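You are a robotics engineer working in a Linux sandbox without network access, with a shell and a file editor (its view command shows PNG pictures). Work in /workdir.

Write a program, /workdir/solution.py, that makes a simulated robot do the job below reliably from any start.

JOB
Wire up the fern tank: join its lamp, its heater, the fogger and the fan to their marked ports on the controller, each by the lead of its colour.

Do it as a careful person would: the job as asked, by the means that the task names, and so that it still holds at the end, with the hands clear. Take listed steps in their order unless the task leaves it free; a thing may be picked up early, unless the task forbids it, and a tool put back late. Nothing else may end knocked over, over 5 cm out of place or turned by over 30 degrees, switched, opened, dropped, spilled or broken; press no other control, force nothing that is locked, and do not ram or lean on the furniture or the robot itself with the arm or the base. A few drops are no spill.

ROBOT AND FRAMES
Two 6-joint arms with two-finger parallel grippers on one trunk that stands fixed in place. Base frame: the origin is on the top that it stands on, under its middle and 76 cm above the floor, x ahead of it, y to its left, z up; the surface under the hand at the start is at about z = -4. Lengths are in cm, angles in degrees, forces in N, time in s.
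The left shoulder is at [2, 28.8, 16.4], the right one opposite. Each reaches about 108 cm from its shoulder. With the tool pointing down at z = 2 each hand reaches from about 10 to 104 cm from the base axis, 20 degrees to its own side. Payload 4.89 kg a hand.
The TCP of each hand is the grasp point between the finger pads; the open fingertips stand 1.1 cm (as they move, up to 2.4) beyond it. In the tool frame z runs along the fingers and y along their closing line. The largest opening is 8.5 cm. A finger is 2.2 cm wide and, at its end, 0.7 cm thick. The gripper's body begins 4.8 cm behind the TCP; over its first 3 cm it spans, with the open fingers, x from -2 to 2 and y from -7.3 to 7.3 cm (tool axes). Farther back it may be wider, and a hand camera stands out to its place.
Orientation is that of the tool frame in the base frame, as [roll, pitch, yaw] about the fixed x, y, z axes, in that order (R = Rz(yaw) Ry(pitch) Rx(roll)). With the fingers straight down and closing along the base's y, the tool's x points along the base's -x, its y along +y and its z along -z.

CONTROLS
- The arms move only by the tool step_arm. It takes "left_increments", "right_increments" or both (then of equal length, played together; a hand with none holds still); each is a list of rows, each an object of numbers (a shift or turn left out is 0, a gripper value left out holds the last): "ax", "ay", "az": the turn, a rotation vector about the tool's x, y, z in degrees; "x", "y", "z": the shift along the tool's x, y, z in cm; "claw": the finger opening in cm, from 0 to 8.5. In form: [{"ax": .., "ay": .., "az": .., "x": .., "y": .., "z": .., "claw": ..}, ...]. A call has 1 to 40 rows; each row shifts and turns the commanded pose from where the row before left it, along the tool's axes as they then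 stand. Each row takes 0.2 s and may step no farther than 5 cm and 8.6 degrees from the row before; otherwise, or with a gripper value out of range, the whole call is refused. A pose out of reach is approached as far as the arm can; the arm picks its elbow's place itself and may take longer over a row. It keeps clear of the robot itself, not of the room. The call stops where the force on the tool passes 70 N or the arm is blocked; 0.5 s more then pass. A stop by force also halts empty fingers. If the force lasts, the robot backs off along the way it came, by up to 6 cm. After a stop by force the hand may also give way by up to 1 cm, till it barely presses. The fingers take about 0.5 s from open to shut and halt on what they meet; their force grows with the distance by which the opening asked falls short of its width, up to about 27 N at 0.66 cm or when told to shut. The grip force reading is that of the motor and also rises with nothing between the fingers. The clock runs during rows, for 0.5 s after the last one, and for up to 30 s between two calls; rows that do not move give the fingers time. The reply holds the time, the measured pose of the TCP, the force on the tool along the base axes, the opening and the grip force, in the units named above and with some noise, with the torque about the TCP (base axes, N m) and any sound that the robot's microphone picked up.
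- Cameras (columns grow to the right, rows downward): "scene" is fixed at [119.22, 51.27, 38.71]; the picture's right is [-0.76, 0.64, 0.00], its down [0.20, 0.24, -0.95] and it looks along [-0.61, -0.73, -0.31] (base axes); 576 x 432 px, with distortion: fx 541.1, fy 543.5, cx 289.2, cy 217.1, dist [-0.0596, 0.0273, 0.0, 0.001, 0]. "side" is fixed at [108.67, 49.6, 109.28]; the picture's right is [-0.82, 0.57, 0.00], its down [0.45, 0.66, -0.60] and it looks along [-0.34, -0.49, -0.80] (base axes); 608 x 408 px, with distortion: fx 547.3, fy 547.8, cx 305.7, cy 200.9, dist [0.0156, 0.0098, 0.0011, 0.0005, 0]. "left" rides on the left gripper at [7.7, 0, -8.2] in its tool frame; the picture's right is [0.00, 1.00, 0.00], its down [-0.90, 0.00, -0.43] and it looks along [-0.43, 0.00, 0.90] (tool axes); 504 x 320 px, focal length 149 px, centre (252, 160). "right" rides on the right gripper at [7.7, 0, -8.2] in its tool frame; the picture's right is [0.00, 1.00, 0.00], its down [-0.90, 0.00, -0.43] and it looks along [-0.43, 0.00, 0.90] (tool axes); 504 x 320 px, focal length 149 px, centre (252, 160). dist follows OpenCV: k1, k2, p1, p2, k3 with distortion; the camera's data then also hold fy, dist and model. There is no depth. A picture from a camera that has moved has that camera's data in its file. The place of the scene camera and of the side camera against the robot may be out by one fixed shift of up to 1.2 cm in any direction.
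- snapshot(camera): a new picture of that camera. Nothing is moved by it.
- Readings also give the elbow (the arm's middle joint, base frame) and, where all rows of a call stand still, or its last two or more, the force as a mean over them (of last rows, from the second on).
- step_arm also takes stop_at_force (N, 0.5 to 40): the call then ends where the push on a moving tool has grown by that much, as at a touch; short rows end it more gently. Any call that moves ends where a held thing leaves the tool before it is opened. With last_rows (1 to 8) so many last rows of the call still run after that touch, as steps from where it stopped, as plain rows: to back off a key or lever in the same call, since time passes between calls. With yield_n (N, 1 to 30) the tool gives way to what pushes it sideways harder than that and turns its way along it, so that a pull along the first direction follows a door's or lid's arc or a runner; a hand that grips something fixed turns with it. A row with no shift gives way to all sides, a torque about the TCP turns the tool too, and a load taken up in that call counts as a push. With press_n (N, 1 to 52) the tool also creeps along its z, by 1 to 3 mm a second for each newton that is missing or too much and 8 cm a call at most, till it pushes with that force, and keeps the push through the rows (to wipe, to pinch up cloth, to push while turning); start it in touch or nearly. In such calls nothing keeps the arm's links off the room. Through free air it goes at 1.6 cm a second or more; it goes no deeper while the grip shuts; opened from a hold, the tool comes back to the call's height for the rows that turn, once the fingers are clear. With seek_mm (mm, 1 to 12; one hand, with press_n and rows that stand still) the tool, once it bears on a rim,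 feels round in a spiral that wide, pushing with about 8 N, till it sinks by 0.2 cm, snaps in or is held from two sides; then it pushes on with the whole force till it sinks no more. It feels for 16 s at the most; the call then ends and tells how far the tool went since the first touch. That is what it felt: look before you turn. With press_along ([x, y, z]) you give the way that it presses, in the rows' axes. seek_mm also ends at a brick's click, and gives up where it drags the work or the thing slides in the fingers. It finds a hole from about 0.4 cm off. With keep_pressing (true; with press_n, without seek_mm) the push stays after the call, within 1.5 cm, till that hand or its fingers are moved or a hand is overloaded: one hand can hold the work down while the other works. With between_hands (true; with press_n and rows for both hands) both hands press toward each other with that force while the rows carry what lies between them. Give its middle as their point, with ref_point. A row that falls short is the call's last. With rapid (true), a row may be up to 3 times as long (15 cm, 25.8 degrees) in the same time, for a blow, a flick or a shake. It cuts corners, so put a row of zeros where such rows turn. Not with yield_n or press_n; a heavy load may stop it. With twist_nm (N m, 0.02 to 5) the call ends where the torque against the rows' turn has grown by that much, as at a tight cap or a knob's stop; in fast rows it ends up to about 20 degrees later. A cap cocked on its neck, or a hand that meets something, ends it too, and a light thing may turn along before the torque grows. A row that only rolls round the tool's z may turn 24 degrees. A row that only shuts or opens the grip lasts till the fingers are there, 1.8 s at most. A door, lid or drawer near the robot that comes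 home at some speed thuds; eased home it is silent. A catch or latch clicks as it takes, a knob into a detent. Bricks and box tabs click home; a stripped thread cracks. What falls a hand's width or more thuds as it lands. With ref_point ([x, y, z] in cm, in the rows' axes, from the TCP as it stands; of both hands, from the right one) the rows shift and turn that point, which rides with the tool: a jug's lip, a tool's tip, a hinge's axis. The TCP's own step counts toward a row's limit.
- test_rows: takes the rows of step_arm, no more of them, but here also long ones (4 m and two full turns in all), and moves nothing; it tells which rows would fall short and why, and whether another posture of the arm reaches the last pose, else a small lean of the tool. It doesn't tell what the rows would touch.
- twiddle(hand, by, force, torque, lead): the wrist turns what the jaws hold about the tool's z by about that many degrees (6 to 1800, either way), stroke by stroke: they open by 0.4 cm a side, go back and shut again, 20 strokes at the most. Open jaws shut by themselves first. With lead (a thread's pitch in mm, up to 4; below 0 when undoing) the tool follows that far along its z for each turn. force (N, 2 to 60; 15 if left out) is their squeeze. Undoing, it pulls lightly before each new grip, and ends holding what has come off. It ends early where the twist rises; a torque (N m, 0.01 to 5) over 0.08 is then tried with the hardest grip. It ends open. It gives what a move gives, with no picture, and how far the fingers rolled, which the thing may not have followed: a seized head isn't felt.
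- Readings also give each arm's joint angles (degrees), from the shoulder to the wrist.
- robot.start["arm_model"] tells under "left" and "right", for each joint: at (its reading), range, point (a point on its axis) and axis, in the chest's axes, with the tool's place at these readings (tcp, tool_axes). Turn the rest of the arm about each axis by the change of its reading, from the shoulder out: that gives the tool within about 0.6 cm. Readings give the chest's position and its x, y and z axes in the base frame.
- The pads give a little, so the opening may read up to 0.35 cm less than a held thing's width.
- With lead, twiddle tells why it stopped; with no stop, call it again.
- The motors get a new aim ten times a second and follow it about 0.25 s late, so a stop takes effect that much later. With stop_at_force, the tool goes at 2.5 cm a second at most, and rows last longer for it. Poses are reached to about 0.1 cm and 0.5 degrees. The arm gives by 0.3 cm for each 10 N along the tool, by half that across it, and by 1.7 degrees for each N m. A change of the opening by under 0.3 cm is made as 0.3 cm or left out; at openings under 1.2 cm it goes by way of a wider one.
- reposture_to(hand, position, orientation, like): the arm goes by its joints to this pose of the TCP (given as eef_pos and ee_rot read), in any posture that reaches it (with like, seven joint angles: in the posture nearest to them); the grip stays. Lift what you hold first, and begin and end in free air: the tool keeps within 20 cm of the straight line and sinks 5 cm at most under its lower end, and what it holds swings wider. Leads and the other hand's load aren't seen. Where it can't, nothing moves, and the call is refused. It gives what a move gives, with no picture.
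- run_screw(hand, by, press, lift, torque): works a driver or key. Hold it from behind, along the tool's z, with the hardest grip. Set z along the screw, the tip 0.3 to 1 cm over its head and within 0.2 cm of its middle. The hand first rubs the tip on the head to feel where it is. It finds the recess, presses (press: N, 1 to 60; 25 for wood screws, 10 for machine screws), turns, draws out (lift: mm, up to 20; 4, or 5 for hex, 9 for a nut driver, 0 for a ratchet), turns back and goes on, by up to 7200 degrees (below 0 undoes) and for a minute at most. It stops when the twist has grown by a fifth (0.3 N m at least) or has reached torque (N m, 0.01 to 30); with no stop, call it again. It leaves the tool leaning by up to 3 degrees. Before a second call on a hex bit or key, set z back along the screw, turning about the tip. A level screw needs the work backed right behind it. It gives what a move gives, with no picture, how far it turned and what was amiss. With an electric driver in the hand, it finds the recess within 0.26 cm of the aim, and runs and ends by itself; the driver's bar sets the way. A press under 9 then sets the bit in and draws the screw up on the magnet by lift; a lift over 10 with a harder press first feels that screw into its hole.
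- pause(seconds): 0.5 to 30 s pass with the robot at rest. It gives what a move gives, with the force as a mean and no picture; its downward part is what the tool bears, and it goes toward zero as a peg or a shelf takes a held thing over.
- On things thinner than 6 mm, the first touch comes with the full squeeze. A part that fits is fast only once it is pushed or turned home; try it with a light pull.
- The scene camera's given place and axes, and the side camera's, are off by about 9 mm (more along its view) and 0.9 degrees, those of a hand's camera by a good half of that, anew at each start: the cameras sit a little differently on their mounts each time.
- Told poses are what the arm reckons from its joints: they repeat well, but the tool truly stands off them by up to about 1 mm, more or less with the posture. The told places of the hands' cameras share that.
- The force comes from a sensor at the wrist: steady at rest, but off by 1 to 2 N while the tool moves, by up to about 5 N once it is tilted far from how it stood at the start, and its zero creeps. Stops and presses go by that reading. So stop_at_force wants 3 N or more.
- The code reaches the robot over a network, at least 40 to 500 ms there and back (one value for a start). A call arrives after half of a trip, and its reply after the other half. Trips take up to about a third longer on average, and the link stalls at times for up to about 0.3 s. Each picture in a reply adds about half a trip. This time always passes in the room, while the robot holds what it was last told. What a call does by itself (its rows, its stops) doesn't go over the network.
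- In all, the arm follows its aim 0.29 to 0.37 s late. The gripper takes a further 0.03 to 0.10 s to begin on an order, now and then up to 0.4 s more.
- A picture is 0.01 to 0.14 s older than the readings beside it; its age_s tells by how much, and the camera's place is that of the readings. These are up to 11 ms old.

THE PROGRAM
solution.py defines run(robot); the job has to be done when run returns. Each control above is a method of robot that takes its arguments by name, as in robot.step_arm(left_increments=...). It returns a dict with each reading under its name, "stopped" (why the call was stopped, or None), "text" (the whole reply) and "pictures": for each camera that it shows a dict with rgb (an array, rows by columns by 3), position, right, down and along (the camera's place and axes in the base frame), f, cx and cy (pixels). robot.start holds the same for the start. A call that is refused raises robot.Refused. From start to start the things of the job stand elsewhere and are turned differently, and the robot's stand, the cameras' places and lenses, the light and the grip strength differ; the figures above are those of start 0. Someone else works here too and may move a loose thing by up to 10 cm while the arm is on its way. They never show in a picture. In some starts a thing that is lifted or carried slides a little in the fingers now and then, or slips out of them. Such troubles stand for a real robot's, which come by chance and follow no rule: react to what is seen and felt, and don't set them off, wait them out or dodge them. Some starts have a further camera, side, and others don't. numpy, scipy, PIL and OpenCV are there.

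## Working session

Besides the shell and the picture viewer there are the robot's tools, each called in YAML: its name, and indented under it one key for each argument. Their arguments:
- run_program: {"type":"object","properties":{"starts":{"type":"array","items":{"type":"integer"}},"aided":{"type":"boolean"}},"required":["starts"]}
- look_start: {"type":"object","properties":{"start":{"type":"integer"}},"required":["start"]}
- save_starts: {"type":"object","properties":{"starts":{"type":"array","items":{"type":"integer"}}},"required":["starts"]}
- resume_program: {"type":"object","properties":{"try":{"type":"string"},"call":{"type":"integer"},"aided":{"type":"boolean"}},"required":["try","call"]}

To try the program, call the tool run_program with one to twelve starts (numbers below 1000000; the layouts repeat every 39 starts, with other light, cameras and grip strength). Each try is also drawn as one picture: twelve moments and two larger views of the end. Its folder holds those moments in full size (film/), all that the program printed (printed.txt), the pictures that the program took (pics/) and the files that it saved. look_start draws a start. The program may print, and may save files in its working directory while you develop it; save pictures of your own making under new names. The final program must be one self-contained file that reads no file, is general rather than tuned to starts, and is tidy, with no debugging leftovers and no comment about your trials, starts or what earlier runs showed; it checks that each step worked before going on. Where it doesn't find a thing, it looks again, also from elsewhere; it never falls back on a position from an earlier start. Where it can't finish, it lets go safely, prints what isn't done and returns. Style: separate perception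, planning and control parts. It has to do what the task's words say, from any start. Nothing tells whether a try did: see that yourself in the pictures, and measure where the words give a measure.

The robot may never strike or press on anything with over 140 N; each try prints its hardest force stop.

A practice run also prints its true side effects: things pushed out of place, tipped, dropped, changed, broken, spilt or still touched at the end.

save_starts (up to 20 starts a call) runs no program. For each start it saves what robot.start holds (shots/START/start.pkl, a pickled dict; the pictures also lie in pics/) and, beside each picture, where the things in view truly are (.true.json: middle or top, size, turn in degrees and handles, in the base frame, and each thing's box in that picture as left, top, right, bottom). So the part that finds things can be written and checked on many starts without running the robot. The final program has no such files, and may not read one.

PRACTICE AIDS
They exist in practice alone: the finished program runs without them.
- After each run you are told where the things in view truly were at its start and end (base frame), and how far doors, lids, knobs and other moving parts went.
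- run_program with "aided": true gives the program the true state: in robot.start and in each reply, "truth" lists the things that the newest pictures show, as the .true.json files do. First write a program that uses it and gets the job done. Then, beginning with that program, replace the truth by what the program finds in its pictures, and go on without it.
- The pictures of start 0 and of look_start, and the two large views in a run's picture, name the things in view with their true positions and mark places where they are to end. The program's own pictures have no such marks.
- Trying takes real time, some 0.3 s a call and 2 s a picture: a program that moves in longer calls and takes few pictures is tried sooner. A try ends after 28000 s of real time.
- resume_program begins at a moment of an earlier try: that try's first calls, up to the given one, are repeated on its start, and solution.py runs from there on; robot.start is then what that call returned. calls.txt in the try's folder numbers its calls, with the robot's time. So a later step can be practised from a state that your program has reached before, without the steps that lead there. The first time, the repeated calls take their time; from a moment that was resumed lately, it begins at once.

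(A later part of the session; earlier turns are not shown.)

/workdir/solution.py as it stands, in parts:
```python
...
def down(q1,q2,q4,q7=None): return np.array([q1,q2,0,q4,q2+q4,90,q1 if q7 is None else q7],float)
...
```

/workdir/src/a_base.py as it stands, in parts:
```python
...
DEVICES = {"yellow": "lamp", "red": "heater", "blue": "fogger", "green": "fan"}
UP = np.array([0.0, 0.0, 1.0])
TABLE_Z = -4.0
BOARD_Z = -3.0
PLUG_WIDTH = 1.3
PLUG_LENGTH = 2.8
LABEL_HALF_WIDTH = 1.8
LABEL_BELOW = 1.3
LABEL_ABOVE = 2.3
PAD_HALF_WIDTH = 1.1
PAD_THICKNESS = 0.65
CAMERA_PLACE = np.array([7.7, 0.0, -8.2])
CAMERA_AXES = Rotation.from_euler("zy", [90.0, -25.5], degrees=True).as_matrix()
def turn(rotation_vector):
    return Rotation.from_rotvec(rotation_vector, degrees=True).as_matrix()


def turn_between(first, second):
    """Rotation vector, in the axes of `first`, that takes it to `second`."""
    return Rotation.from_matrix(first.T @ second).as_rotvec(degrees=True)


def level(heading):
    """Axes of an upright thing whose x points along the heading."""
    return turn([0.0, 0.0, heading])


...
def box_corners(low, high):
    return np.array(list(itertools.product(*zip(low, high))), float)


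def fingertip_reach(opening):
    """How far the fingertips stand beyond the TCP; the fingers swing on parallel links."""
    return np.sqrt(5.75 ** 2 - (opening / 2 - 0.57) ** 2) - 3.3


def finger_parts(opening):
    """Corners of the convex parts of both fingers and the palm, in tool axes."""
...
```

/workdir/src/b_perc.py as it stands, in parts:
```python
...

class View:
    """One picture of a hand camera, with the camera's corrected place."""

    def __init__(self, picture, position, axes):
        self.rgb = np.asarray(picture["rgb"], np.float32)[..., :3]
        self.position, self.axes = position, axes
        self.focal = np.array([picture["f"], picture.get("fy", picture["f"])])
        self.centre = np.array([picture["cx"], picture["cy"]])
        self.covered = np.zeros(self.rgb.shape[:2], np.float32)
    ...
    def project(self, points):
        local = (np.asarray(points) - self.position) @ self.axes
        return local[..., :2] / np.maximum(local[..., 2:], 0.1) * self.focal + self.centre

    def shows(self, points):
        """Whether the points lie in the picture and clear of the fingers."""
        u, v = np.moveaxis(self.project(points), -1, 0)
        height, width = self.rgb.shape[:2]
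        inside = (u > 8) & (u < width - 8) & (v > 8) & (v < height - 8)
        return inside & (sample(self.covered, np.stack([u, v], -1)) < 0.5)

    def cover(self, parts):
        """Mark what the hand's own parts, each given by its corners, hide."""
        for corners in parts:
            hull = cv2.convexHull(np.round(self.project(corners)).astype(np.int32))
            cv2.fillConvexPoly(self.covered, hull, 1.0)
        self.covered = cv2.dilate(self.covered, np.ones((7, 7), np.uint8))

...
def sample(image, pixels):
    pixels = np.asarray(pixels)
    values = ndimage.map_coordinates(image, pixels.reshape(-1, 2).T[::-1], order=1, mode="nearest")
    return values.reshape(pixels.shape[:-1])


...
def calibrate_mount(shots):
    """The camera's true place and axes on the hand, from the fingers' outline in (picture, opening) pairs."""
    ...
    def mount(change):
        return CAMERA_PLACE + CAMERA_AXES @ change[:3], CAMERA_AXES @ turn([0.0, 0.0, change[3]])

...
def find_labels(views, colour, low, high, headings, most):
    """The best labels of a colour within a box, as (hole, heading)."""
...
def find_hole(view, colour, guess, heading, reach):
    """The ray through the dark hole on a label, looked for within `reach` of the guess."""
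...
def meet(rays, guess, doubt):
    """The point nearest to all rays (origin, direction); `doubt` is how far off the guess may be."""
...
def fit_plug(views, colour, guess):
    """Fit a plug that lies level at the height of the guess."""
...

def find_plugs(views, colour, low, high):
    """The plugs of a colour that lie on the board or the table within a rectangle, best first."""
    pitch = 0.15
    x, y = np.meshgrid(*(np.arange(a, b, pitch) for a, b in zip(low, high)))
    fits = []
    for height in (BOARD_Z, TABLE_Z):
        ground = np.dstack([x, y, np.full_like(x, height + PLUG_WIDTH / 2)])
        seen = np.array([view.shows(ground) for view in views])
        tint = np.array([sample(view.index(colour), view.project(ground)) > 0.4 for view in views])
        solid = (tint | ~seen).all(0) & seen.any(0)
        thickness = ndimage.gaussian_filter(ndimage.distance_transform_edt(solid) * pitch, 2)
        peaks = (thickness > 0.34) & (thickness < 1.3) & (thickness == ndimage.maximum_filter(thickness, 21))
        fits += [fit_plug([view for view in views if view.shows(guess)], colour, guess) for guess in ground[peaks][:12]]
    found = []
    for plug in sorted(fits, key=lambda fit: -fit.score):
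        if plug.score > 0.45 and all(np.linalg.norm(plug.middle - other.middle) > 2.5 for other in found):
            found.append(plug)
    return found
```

```bash
cd /workdir; python - <<'E'
s=open('/workdir/src/b_perc.py').read()
i=s.index('def find_plugs')
s=s[:i]+'''def find_plugs(views, colour, bench, centre, reach):
    """The loose plugs of a colour within `reach` of a place, best first."""
    pitch = 0.15
    x, y = np.meshgrid(*(np.arange(c - reach, c + reach, pitch) for c in centre[:2]))
    ground = np.dstack([x, y, 0 * x])
    ground[..., 2] = bench.floor(ground) + PLUG_WIDTH / 2
    seen = np.array([view.shows(ground) for view in views])
    tint = np.array([sample(view.index(colour), view.project(ground)) > 0.4 for view in views])
    solid = (tint | ~seen).all(0) & seen.any(0) & (bench.distance(ground) > 0.2)
    thickness = ndimage.gaussian_filter(ndimage.distance_transform_edt(solid) * pitch, 2)
    peaks = (thickness > 0.34) & (thickness < 1.3) & (thickness == ndimage.maximum_filter(thickness, 21))
    fits = [fit_plug([view for view in views if view.shows(guess)], colour, guess) for guess in ground[peaks][:16]]
    found = []
    for plug in sorted(fits, key=lambda fit: -fit.score):
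        if plug.score > 0.45 and all(np.linalg.norm(plug.middle - other.middle) > 2.5 for other in found):
            found.append(plug)
    return found


def measure_socket(views, socket, reach):
    """Update a socket from the pictures that show its hole from near by; tell how many did."""
    rays = []
    for view in views:
        if view.shows(socket.hole) and np.linalg.norm(view.position - socket.hole) < 30:
            direction = find_hole(view, socket.colour, socket.hole, socket.heading, reach)
            if direction is not None:
                rays.append((view.position, direction))
    if rays:
        socket.hole = meet(rays, socket.hole, 0.5 * reach)
    return len(rays)
'''
s=s.replace('''class View:''','''@dataclass(eq=False)
class Socket:
    """A marked socket; the heading is the way in, the housing a box in its axes from the hole."""
    colour: str
    hole: np.ndarray
    heading: float
    name: str = ""
    housing: tuple = ()
    filled: bool = False


class Bench:
    """The board with its sockets, and the housings that the hands must keep clear of."""

    def __init__(self, labels):
        """`labels` holds the two sockets of each colour; the four closest together are the controller's."""
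        def spread(choice):
            return np.ptp([socket.hole for socket in choice], axis=0).sum()

        ports = min(itertools.product(*labels.values()), key=spread)
        self.ports = {socket.colour: socket for socket in ports}
        self.inlets = {socket.colour: socket for pair in labels.values() for socket in pair if socket not in ports}
        self.sockets = [*self.ports.values(), *self.inlets.values()]
        for colour, device in DEVICES.items():
            self.ports[colour].name, self.ports[colour].housing = f"controller's {device} port", HOUSINGS["port"]
            self.inlets[colour].name, self.inlets[colour].housing = device, HOUSINGS[device]
        holes = np.array([socket.hole for socket in self.sockets])
        self.heading = np.degrees(np.arctan(np.polyfit(holes[:, 0], holes[:, 1], 1)[0]))
        self.origin = np.mean([socket.hole for socket in ports], 0) * [1, 1, 0]
        for socket in self.sockets:
            socket.heading = self.heading - 90

    def local(self, points):
        """Along the row of devices, out from their fronts and up, from the controller's middle."""
        return (points - self.origin) @ level(self.heading)

    def place(self, along, out, height):
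        return self.origin + level(self.heading) @ [along, out, height]

    def floor(self, points):
        flat = self.local(points)[..., :2]
        return np.where(((flat > BOARD_OUTLINE[0]) & (flat < BOARD_OUTLINE[1])).all(-1), BOARD_Z, TABLE_Z)

    def distance(self, points):
        """From each point to the nearest housing."""
        distances = []
        for socket in self.sockets:
            local = (points - socket.hole) @ level(socket.heading)
            beyond = np.maximum(socket.housing[0] - local, local - socket.housing[1])
            distances.append(np.linalg.norm(np.maximum(beyond, 0), axis=-1) + np.minimum(beyond.max(-1), 0))
        return np.min(distances, 0)


class View:''')
open('/workdir/src/b_perc.py','w').write(s)
s=open('/workdir/src/a_base.py').read()
s=s.replace("PAD_HALF_WIDTH = 1.1","""BOARD_OUTLINE = np.array([[-49.0, -11.5], [33.0, 17.5]])
HOUSINGS = {
    "port": np.array([[0.0, -3.0, -4.0], [10.0, 3.0, 3.9]]),
    "heater": np.array([[0.0, -4.6, -4.0], [10.0, 15.6, 16.7]]),
    "lamp": np.array([[0.0, -4.6, -16.0], [10.0, 15.6, 3.4]]),
    "fogger": np.array([[0.0, -4.6, -4.0], [10.0, 4.6, 15.3]]),
    "fan": np.array([[0.0, -4.6, -4.0], [10.0, 4.6, 11.1]]),
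}
PAD_HALF_WIDTH = 1.1""").replace("PLUG_LENGTH = 2.8\n","PLUG_LENGTH = 2.7\nBARREL_LENGTH = 1.0\n")
open('/workdir/src/a_base.py','w').write(s)
E
cat > src/c_plan.py <<'E'


# ---------------------------------------------------------------------------
# Planning
# ---------------------------------------------------------------------------

GRASP_TILT = 30.0
GRASP_OPENING = 2.8
ELBOW_CEILING = 45.2


class Trouble(Exception):
    """A step did not work."""


@dataclass
class Pose:
    position: np.ndarray
    axes: np.ndarray

    def shifted(self, shift):
        return Pose(self.position + shift, self.axes)

    def points(self, local):
        return self.position + np.asarray(local) @ self.axes.T

    def toward(self, other, share):
        return Pose(self.position + share * (other.position - self.position),
                    self.axes @ turn(share * turn_between(self.axes, other.axes)))

    def steps_to(self, other, shift, angle):
        return max(np.linalg.norm(other.position - self.position) / shift,
                   np.linalg.norm(turn_between(self.axes, other.axes)) / angle)


def grip(heading, tilt, roll=0.0):
    """Tool axes facing along the heading, camera behind: leaning back by tilt and sideways by roll."""
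    return level(heading) @ turn([roll, 0, 0]) @ np.diag([-1.0, 1.0, -1.0]) @ turn([0, -tilt, 0])


def posture(base, shoulder, elbow, pitch, side, spin):
    """Joint angles; pitch is how far the tool is raised from straight down."""
    return np.array([base, shoulder, 0.0, elbow, shoulder + elbow + pitch, side, spin])


class Kinematics:
    MOVING = [0, 1, 3, 4, 5, 6]

    def __init__(self, model, chest, elbow_ceiling):
        self.zero, self.range = np.array(model["at"]), np.array(model["range"])
        self.pivots, self.axes = np.array(model["point"]) + chest, np.array(model["axis"])
        self.tool = Pose(np.array(model["tcp"]) + chest, np.array(model["tool_axes"]).T)
        self.elbow_ceiling = elbow_ceiling

    def forward(self, joints):
        """The tool's pose, and each moving joint's pivot and axis."""
        rotation, shift, pivots, axes = np.eye(3), np.zeros(3), [], []
        for k in self.MOVING:
            pivots.append(rotation @ self.pivots[k] + shift)
            axes.append(rotation @ self.axes[k] / np.linalg.norm(self.axes[k]))
            step = cv2.Rodrigues(axes[-1] * np.radians(joints[k] - self.zero[k]))[0]
            rotation, shift = step @ rotation, step @ (shift - pivots[-1]) + pivots[-1]
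        return Pose(rotation @ self.tool.position + shift, rotation @ self.tool.axes), np.array(pivots), np.array(axes)

    def solve(self, pose, near):
        """Joint angles for a pose, not fully stretched and with the elbow low enough; else None."""
        joints = np.array(near, float)
        for _ in range(60):
            reached, pivots, axes = self.forward(joints)
            error = np.append(pose.position - reached.position, 30 * cv2.Rodrigues(pose.axes @ reached.axes.T)[0])
            if np.linalg.norm(error) < 0.01:
                in_range = np.all((joints >= self.range[:, 0]) & (joints <= self.range[:, 1]))
                return joints if in_range and joints[3] > 24 and pivots[2, 2] < self.elbow_ceiling else None
            jacobian = np.vstack([np.cross(axes, reached.position - pivots).T, 30 * axes.T])
            change = np.degrees(jacobian.T @ np.linalg.solve(jacobian @ jacobian.T + np.eye(6), error))
            joints[self.MOVING] += change * min(1.0, 15 / np.abs(change).max())
            joints[3] = max(joints[3], 10.0)
        return None

    def sweep(self, first, last):
        """The tool's poses while all joints move evenly from one posture to another."""
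        count = int(np.abs(last - first).max() / 2) + 2
        return [self.forward(joints)[0] for joints in np.linspace(first, last, count)[1:]]


def hand_points(opening):
    """Points over the surface of the hand and wrist, in tool axes."""
    parts = finger_parts(opening) + [box_corners([6.0, -2.0, -10.0], [9.4, 2.0, -7.0]),
                                     box_corners([-6.8, -2.0, -13.0], [-4.0, 2.0, -8.5])]
    points = [np.linspace(a, b, 4) for corners in parts for a, b in itertools.combinations(corners, 2)]
    angles = np.radians(np.arange(0, 360, 30))
    points += [np.c_[4.4 * np.cos(angles), 4.4 * np.sin(angles), 0 * angles + z] for z in range(-9, -31, -2)]
    return np.unique(np.vstack(points).round(1), axis=0)


def route_under_shelf(joints):
    """Postures that bring the right arm from between the wall, a bracket and the shelf to under that shelf."""
    base, shoulder, _, elbow, _, _, spin = joints
    if shoulder < -5:
        fold = [posture(base, shoulder, elbow + 15, 45, 80, spin), posture(base, shoulder, 156, 70, 70, 0),
                posture(-36, shoulder, 156, 70, 62, 0), posture(-36, -9, 156.5, 75, 62, 0),
                posture(-22, 3, 156, 75, 62, 0), posture(0, 5, 148, 70, 62, 0)]
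    else:
        fold = [posture(base, shoulder, elbow + 1, 25, 90, spin), posture(base, 4, 135, 65, 80, spin)]
    return fold + [posture(25, 6, 140, 65, 80, 10), posture(51, 8, 120, 20, 90, 30), posture(51, 30, 88, 0, 90, 40),
                   posture(51, 56, 48, 0, 90, 80), posture(24, 56, 48, 0, 90, 114)]


class Planner:
    """Finds poses and paths for one hand that are in reach and clear of the housings."""

    def __init__(self, kinematics, bench, seed):
        self.kinematics, self.bench, self.seed = kinematics, bench, seed

    def reaches(self, *poses):
        return all(self.kinematics.solve(pose, self.seed) is not None for pose in poses)

    def clearance(self, poses, opening):
        points = hand_points(opening)
        return min(self.bench.distance(pose.points(points)).min() for pose in poses)

    def least_roll(self, poses_for):
        """The sideways lean nearest to none at which all of `poses_for(roll)` are in reach."""
        for roll in sorted(range(-45, 46, 5), key=abs):
            if self.reaches(*poses_for(roll)):
                return roll
        raise Trouble("a place is out of reach")

    def reachable(self, position, heading, tilt):
        roll = self.least_roll(lambda roll: [Pose(position, grip(heading, tilt, roll))])
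        return Pose(position, grip(heading, tilt, roll))

    def grasp(self, plug):
        """A pose with the fingertips on either side of a plug, and one above it to come down from."""
        options = itertools.product((0, 8, -8, 16, -16, 24, -24), (0, 5, -5, 10, -10, 15, -15))
        for skew, roll in sorted(options, key=lambda option: abs(option[0]) + 2 * abs(option[1])):
            opening = GRASP_OPENING + abs(skew) / 60
            axes = grip(plug.heading + skew, GRASP_TILT, roll)
            tips = np.vstack(finger_parts(opening - 0.6)[:2]) @ axes.T
            position = plug.middle + 0.1 * level(plug.heading)[:, 0] - axes @ [-0.1, 0, fingertip_reach(PLUG_WIDTH) - 0.5]
            position[2] = plug.middle[2] - PLUG_WIDTH / 2 + 0.1 - tips[:, 2].min()
            pose = Pose(position, axes)
            above = pose.shifted(4.5 * level(plug.heading + skew) @ turn([roll, 0, 0]) @ UP)
            if self.clearance([pose, pose.toward(above, 0.5), above], opening) > 0.6 and self.reaches(pose, above):
                return pose, above, opening
        raise Trouble(f"no way to grasp the {plug.colour} plug where it lies")

    def path(self, joints, goal, opening):
        """Poses from the present posture to the goal; by way of the free lane if a housing is in the way."""
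        start = self.kinematics.forward(joints)[0]
        needed = min(1.5, self.clearance([start, goal], opening) - 0.2)
        for out in (None, 9.0, 14.0):
            stops = [start, goal] if out is None else [start, self.in_lane(start, out), self.in_lane(goal, out), goal]
            vias = [a.toward(b, share) for a, b in zip(stops, stops[1:])
                    for share in np.linspace(0, 1, int(a.steps_to(b, 6, 25)) + 2)[1:]]
            poses, last = [], joints
            for via in vias:
                solved = self.kinematics.solve(via, last)
                if solved is not None:
                    poses += self.kinematics.sweep(last, solved)
                    last = solved
            if solved is not None and self.clearance(poses, opening) > needed:
                return poses
        raise Trouble("no clear path")

    def in_lane(self, pose, out):
        along, present, height = self.bench.local(pose.position)
        return Pose(self.bench.place(along, max(out, present), height), pose.axes)


def holding_pose(held, tip, heading, roll):
    """The tool pose that puts the held plug's tip at a place, pointing level along the heading."""
    axes = level(heading) @ turn([roll, 0, 0]) @ held.axes.T
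    return Pose(tip - axes @ held.points([PLUG_LENGTH / 2 + BARREL_LENGTH, 0, 0]), axes)
E
cat > src/d_ctrl.py <<'E'


# ---------------------------------------------------------------------------
# Control
# ---------------------------------------------------------------------------

class Hand:
    """One arm with its gripper and camera."""

    def __init__(self, robot, side, elbow_ceiling):
        self.robot, self.side, self.reply = robot, side, robot.start
        self.kinematics = Kinematics(robot.start["arm_model"][side], np.array(robot.start["chest position"]),
                                     elbow_ceiling)
        self.mount = CAMERA_PLACE, CAMERA_AXES
        self.planner = None

    def reading(self, name):
        return np.array(self.reply[f"{self.side}_{name}"], float)

    @property
    def pose(self):
        return Pose(self.reading("eef_pos"), Rotation.from_euler("xyz", self.reading("ee_rot"), degrees=True).as_matrix())

    @property
    def joints(self):
        return self.reading("joint angles")

    @property
    def opening(self):
        return float(self.reading("width"))

    def step(self, rows, **options):
        self.reply = self.robot.step_arm(**{f"{self.side}_increments": rows}, **options)
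        return self.reply["stopped"]

    def follow(self, poses, shift=3.0, angle=7.0, **options):
        """Go through the poses with a soft start and end, at most `shift` and `angle` a row."""
        poses = [self.pose, *poses]
        marks = np.cumsum([0.0] + [a.steps_to(b, shift, angle) + 1e-6 for a, b in zip(poses, poses[1:])])
        count = int(marks[-1]) + 3
        speeds = np.minimum(1.0, np.minimum(np.arange(count) + 0.5, count - 0.5 - np.arange(count)) / 2)
        rows, last = [], poses[0]
        for index in np.interp(np.cumsum(speeds) / speeds.sum() * marks[-1], marks, np.arange(len(poses))):
            k = min(int(index), len(poses) - 2)
            pose = poses[k].toward(poses[k + 1], index - k)
            values = [*(last.axes.T @ (pose.position - last.position)), *turn_between(last.axes, pose.axes)]
            rows.append(dict(zip(("x", "y", "z", "ax", "ay", "az"), map(float, values))))
            last = pose
        for first in range(0, len(rows), 40):
            stopped = self.step(rows[first:first + 40], **options)
            if stopped and "stop_at_force" in options:
                return stopped
            if stopped or "leant on" in self.reply["text"]:
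                raise Trouble(f"the {self.side} arm met something: {stopped}")
        if self.pose.steps_to(poses[-1], 1.5, 5.0) > 1:
            raise Trouble(f"the {self.side} arm fell short")
        return None

    def travel(self, goal, **options):
        self.follow(self.planner.path(self.joints, goal, self.opening), **options)

    def take_posture(self, joints, **options):
        self.follow(self.kinematics.sweep(self.joints, joints), **options)

    def set_opening(self, opening):
        self.step([{"claw": float(opening)}])

    def picture(self):
        return self.robot.snapshot(camera=self.side)["pictures"][self.side]

    def look(self):
        picture = self.picture()
        axes = np.array([picture["right"], picture["down"], picture["along"]]).T @ CAMERA_AXES.T
        tool = Pose(np.array(picture["position"]) - axes @ CAMERA_PLACE, axes)
        view = View(picture, tool.points(self.mount[0]), axes @ self.mount[1])
        view.cover([tool.points(corners) for corners in finger_parts(self.opening)])
        view.tool = tool
        return view

    def calibrate(self):
        shots = []
        for opening in (8.5, 2.0):
            self.set_opening(opening)
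            shots.append((self.picture(), self.opening))
        self.mount, quality = calibrate_mount(shots)
        return quality > 0.45
E
cat > dev/exp1.py <<'E'

import pickle
np.set_printoptions(precision=2,suppress=True,linewidth=170)
class Spy:
    def __init__(s,r): s.r=r;s.start=r.start;s.Refused=r.Refused;s.log=[];s.T={}
    def __getattr__(s,n):
        def f(**k):
            o=getattr(s.r,n)(**k);s.log.append((n,k,o));s.truth=o.get('truth',[])
            for t in s.truth: s.T[t['name']]=t
            return o
        return f
def plugs(spy,c): return [(t['centre'],t.get('tilt')) for t in spy.truth if t['name']==c+' barrel plug']
def run(robot):
    spy=Spy(robot)
    try: go(spy)
    finally: pickle.dump((spy.log,SAVE),open('log.pkl','wb'))
SAVE={}
def txt(h): return ' | '.join(l for l in h.reply['text'].split('\n') if not l.startswith(('left_','right_','chest')))
def go(robot):
    L=Hand(robot,'left',100)
    L.follow([Pose(np.array([55,12,20.]),grip(-90,0))]);print('cal',L.calibrate(),L.mount[0]);SAVE['mount']=L.mount
    views=[]
    for x in (45,62,79):
        L.follow([Pose(np.array([x,2,12.]),grip(-90,42))]);views.append(L.look())
    labels={c:[Socket(c,*f) for f in find_labels(views,c,[15,-45,-1.2],[110,-8,15],[-90],2)] for c in DEVICES}
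    print({c:[s.hole for s in v] for c,v in labels.items()})
    B=Bench(labels);print(B.origin,B.heading)
    L.planner=P=Planner(L.kinematics,B,L.joints)
    for c in ('red','yellow'):
        views=[]
        for a in (-26,-20):
            L.travel(P.reachable(B.place(a,15,9),B.heading-90,8));views.append(L.look())
        for s in B.sockets: print(s.name,measure_socket(views,s,1.5),s.hole)
        F=find_plugs(views,c,B,B.place(-32,10,0),15);print(F,plugs(robot,c))
        pose,above,w=P.grasp(F[0]);L.set_opening(w);L.travel(above)
        v=L.look();plug=fit_plug([v],c,F[0].middle);print(plug)
        pose,above,w=P.grasp(plug);print('down',L.follow([pose.shifted(.8*UP)],1.5),L.follow([pose],.3,stop_at_force=5),L.reading('contact_force'),L.pose.position-pose.position)
        L.look();L.set_opening(0);print('shut',L.opening,L.reading('finger_force'),L.reading('contact_force'))
        held=Pose(L.pose.axes.T@(plug.middle-L.pose.position)*[1,0,1],L.pose.axes.T@level(plug.heading));print(held)
        L.follow([above],1.5);v=L.look();print('lifted',plugs(robot,c),v.tool.points(held.position),L.opening,L.reading('contact_force'))
        s=B.ports[c];way=level(s.heading)[:,0]
        roll=P.least_roll(lambda r:[holding_pose(held,s.hole+d,s.heading,r) for d in(way,-5*way+5*UP)]);views=[]
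        for d in (-5*way+6*UP,-2.5*way+3*UP):
            L.travel(holding_pose(held,s.hole+d,s.heading,roll),shift=2);views.append(L.look())
        print('roll',roll,measure_socket(views,s,1.5),s.hole,plugs(robot,c),views[-1].tool.points(held.position),L.reading('contact_force'))
        L.follow([holding_pose(held,s.hole-3*way,s.heading,roll)],1);L.look()
        L.follow([holding_pose(held,s.hole-.6*way,s.heading,roll)],1);L.look()
        depth=lambda:((L.pose.points(held.points([PLUG_LENGTH/2+BARREL_LENGTH,0,0]))-s.hole)@level(s.heading),L.reading('contact_force'),L.opening)
        print('before',*depth(),plugs(robot,c))
        L.step([{'x':0.}]*5,press_n=26,press_along=held.axes[:,0].tolist(),seek_mm=4);print('pressed',*depth(),txt(L));L.look();print(plugs(robot,c))
        for k in range(4):
            d=-.1*held.axes[:,0];L.step([dict(x=d[0],y=d[1],z=d[2]),{'x':0.},{'x':0.}]);print('pull',*depth(),txt(L))
            if L.reading('contact_force')@way>4: break
        L.look();print(plugs(robot,c))
        L.set_opening(2.8);L.follow([L.pose.shifted(5*UP-2*way)],1.5);L.look();print('end',plugs(robot,c),robot.T.get('controller',{}).get('centre'));robot.snapshot(camera='scene')
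E
cat src/[a-d]_*.py dev/exp1.py > solution.py; python -c "import solution"
```

```text
(no output)
```

run_program:
  starts: [1]
  aided: true

```text
start 1: the program ran to its end; ended at 92 s after 71 calls; force stops 0; side effects: none; picture: runs/013_start1/film.png
truly, at the start (base frame, cm): blue lead middle [67.4, -18.3, -2.7]; blue barrel plug middle [93.5, -19.1, -2.3], turned 78.0 degrees; blue barrel plug middle [41.3, -17.5, -2.3], turned -80.0 degrees; yellow lead middle [71.5, -15.0, -2.7]; yellow barrel plug middle [97.6, -15.8, -2.3], turned 82.0 degrees; yellow barrel plug middle [45.4, -14.2, -2.3], turned -80.0 degrees; green lead middle [67.6, -11.4, -2.7]; green barrel plug middle [93.7, -12.3, -2.3], turned 86.0 degrees; green barrel plug middle [41.5, -10.7, -2.3], turned -83.0 degrees; red lead middle [71.7, -8.2, -2.7]; red barrel plug middle [97.8, -9.0, -2.3], turned 84.0 degrees; red barrel plug middle [45.7, -7.4, -2.3], turned -77.0 degrees; airing fan middle [36.6, -26.5, 3.9], turned 178.0 degrees; fogger middle [49.1, -26.9, 6.0], turned 178.0 degrees; climate set board middle [69.4, -19.5, -1.2], turned 178.0 degrees
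truly, at the end (base frame, cm): blue lead middle [67.4, -18.3, -2.7]; blue barrel plug middle [93.5, -19.1, -2.3], turned 123.0 degrees; blue barrel plug middle [41.3, -17.5, -2.3], turned -1.0 degrees; yellow lead middle [85.7, -14.6, -1.3]; yellow barrel plug middle [104.9, -12.9, -2.3], turned -136.0 degrees; yellow barrel plug middle [84.0, -21.6, 0.5], turned -167.0 degrees; green lead middle [67.6, -11.4, -2.7]; green barrel plug middle [93.7, -12.3, -2.3], turned -35.0 degrees; green barrel plug middle [41.5, -10.7, -2.3], turned -45.0 degrees; red lead middle [84.6, -4.7, -2.6]; red barrel plug middle [103.2, -10.0, -2.3], turned -91.0 degrees; red barrel plug middle [75.1, -21.3, 0.5], turned -54.0 degrees; controller middle [77.1, -27.8, 0.5], turned 178.0 degrees; climate set board middle [69.4, -19.6, -1.2], turned 178.0 degrees; fern tank middle [99.6, -28.5, 6.5], turned 178.0 degrees; airing fan middle [36.6, -26.5, 3.9], turned 178.0 degrees
ped in row 5 (left hand): it sank and bears again, or is held from two sides; the commanded pose is now the measured one
[([103.1, -10.0, -2.3], 90), ([75.1, -21.3, 0.5], 87)]
pull [ 0.45 -0.13  0.38] [-0.6 -1.4 -0.6] 1.31 t: 49.1 | left joints allow a turn about the tool's z of: [110.0, -230.0]
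pull [ 0.45 -0.13  0.38] [ 2.4 -5.8 -1.2] 1.31 t: 50.4 | left joints allow a turn about the tool's z of: [110.0, -230.0]
[([103.1, -10.0, -2.3], 90), ([75.1, -21.3, 0.5], 87)]
end [([103.1, -10.0, -2.3], 90), ([75.1, -21.3, 0.5], 87)] [77.1, -27.8, 0.5]
controller's lamp port 0 [ 83.94 -23.05   0.1 ]
controller's heater port 0 [ 75.1  -22.81  -0.01]
controller's fogger port 0 [ 79.57 -23.08   0.03]
controller's fan port 0 [ 70.51 -22.7   -0.09]
lamp 0 [ 94.04 -23.43  13.08]
heater 0 [ 94.24 -23.37  -0.84]
fogger 1 [ 49.2  -21.9   -0.52]
fan 0 [ 36.8  -21.35  -0.75]
[Plug(colour='yellow', middle=array([ 45.61, -13.81,  -2.35]), heading=np.float64(-178.92276141659534), score=np.float32(0.6379278))] [([97.6, -15.8, -2.3], 90), ([45.4, -14.2, -2.3], 90)]
Plug(colour='yellow', middle=array([ 45.71, -14.28,  -2.35]), heading=np.float64(176.21745515353365), score=np.float32(0.6157267))
down None None [ 0.3 -1.  -0.2] [-0.06  0.04 -0.04]
shut 1.31 32.7 [ 0.3 -1.3  0. ]
Pose(position=array([0.24, 0.  , 2.25]), axes=array([[-0.87,  0.  , -0.5 ],
       [ 0.  ,  1.  , -0.01],
       [ 0.5 , -0.01, -0.87]]))
lifted [([97.4, -15.8, -2.3], 90), ([45.5, -14.3, 2.2], 90)] [ 45.8  -14.39   2.19] 1.31 [-0.1 -1.  -0.9]
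roll 10 1 [ 83.88 -23.12   0.22] [([104.9, -12.9, -2.3], 90), ([84.1, -18.5, 3.1], 90)] [ 84.13 -18.32   3.11] [ 0.2  1.2 -0.5]
before [-0.54 -0.01  0.02] [ 0.2  1.1 -1. ] 1.31 [([104.9, -12.9, -2.3], 90), ([84.0, -20.5, 0.3], 90)]
pressed [0.55 0.13 0.14] [ 0.   3.1 -1.3] 1.31 t: 85.6 | left joints allow a turn about the tool's z of: [110.0, -240.0] | the left tool went since the first touch: [-0.02, -0.82, 0.18] | heard: snap | stopped in row 5 (left hand): it sank and bears again, or is held from two sides; the commanded pose is now the measured one
[([104.9, -12.9, -2.3], 90), ([84.0, -21.6, 0.5], 87)]
pull [0.55 0.12 0.14] [-0.5 -1.7 -0.6] 1.31 t: 87.0 | left joints allow a turn about the tool's z of: [110.0, -240.0]
pull [0.54 0.12 0.14] [ 2.1 -5.6 -0.9] 1.31 t: 88.4 | left joints allow a turn about the tool's z of: [110.0, -240.0]
[([104.9, -12.9, -2.3], 90), ([84.0, -21.6, 0.5], 87)]
end [([104.9, -12.9, -2.3], 90), ([84.0, -21.6, 0.5], 87)] [77.1, -27.8, 0.5]
```

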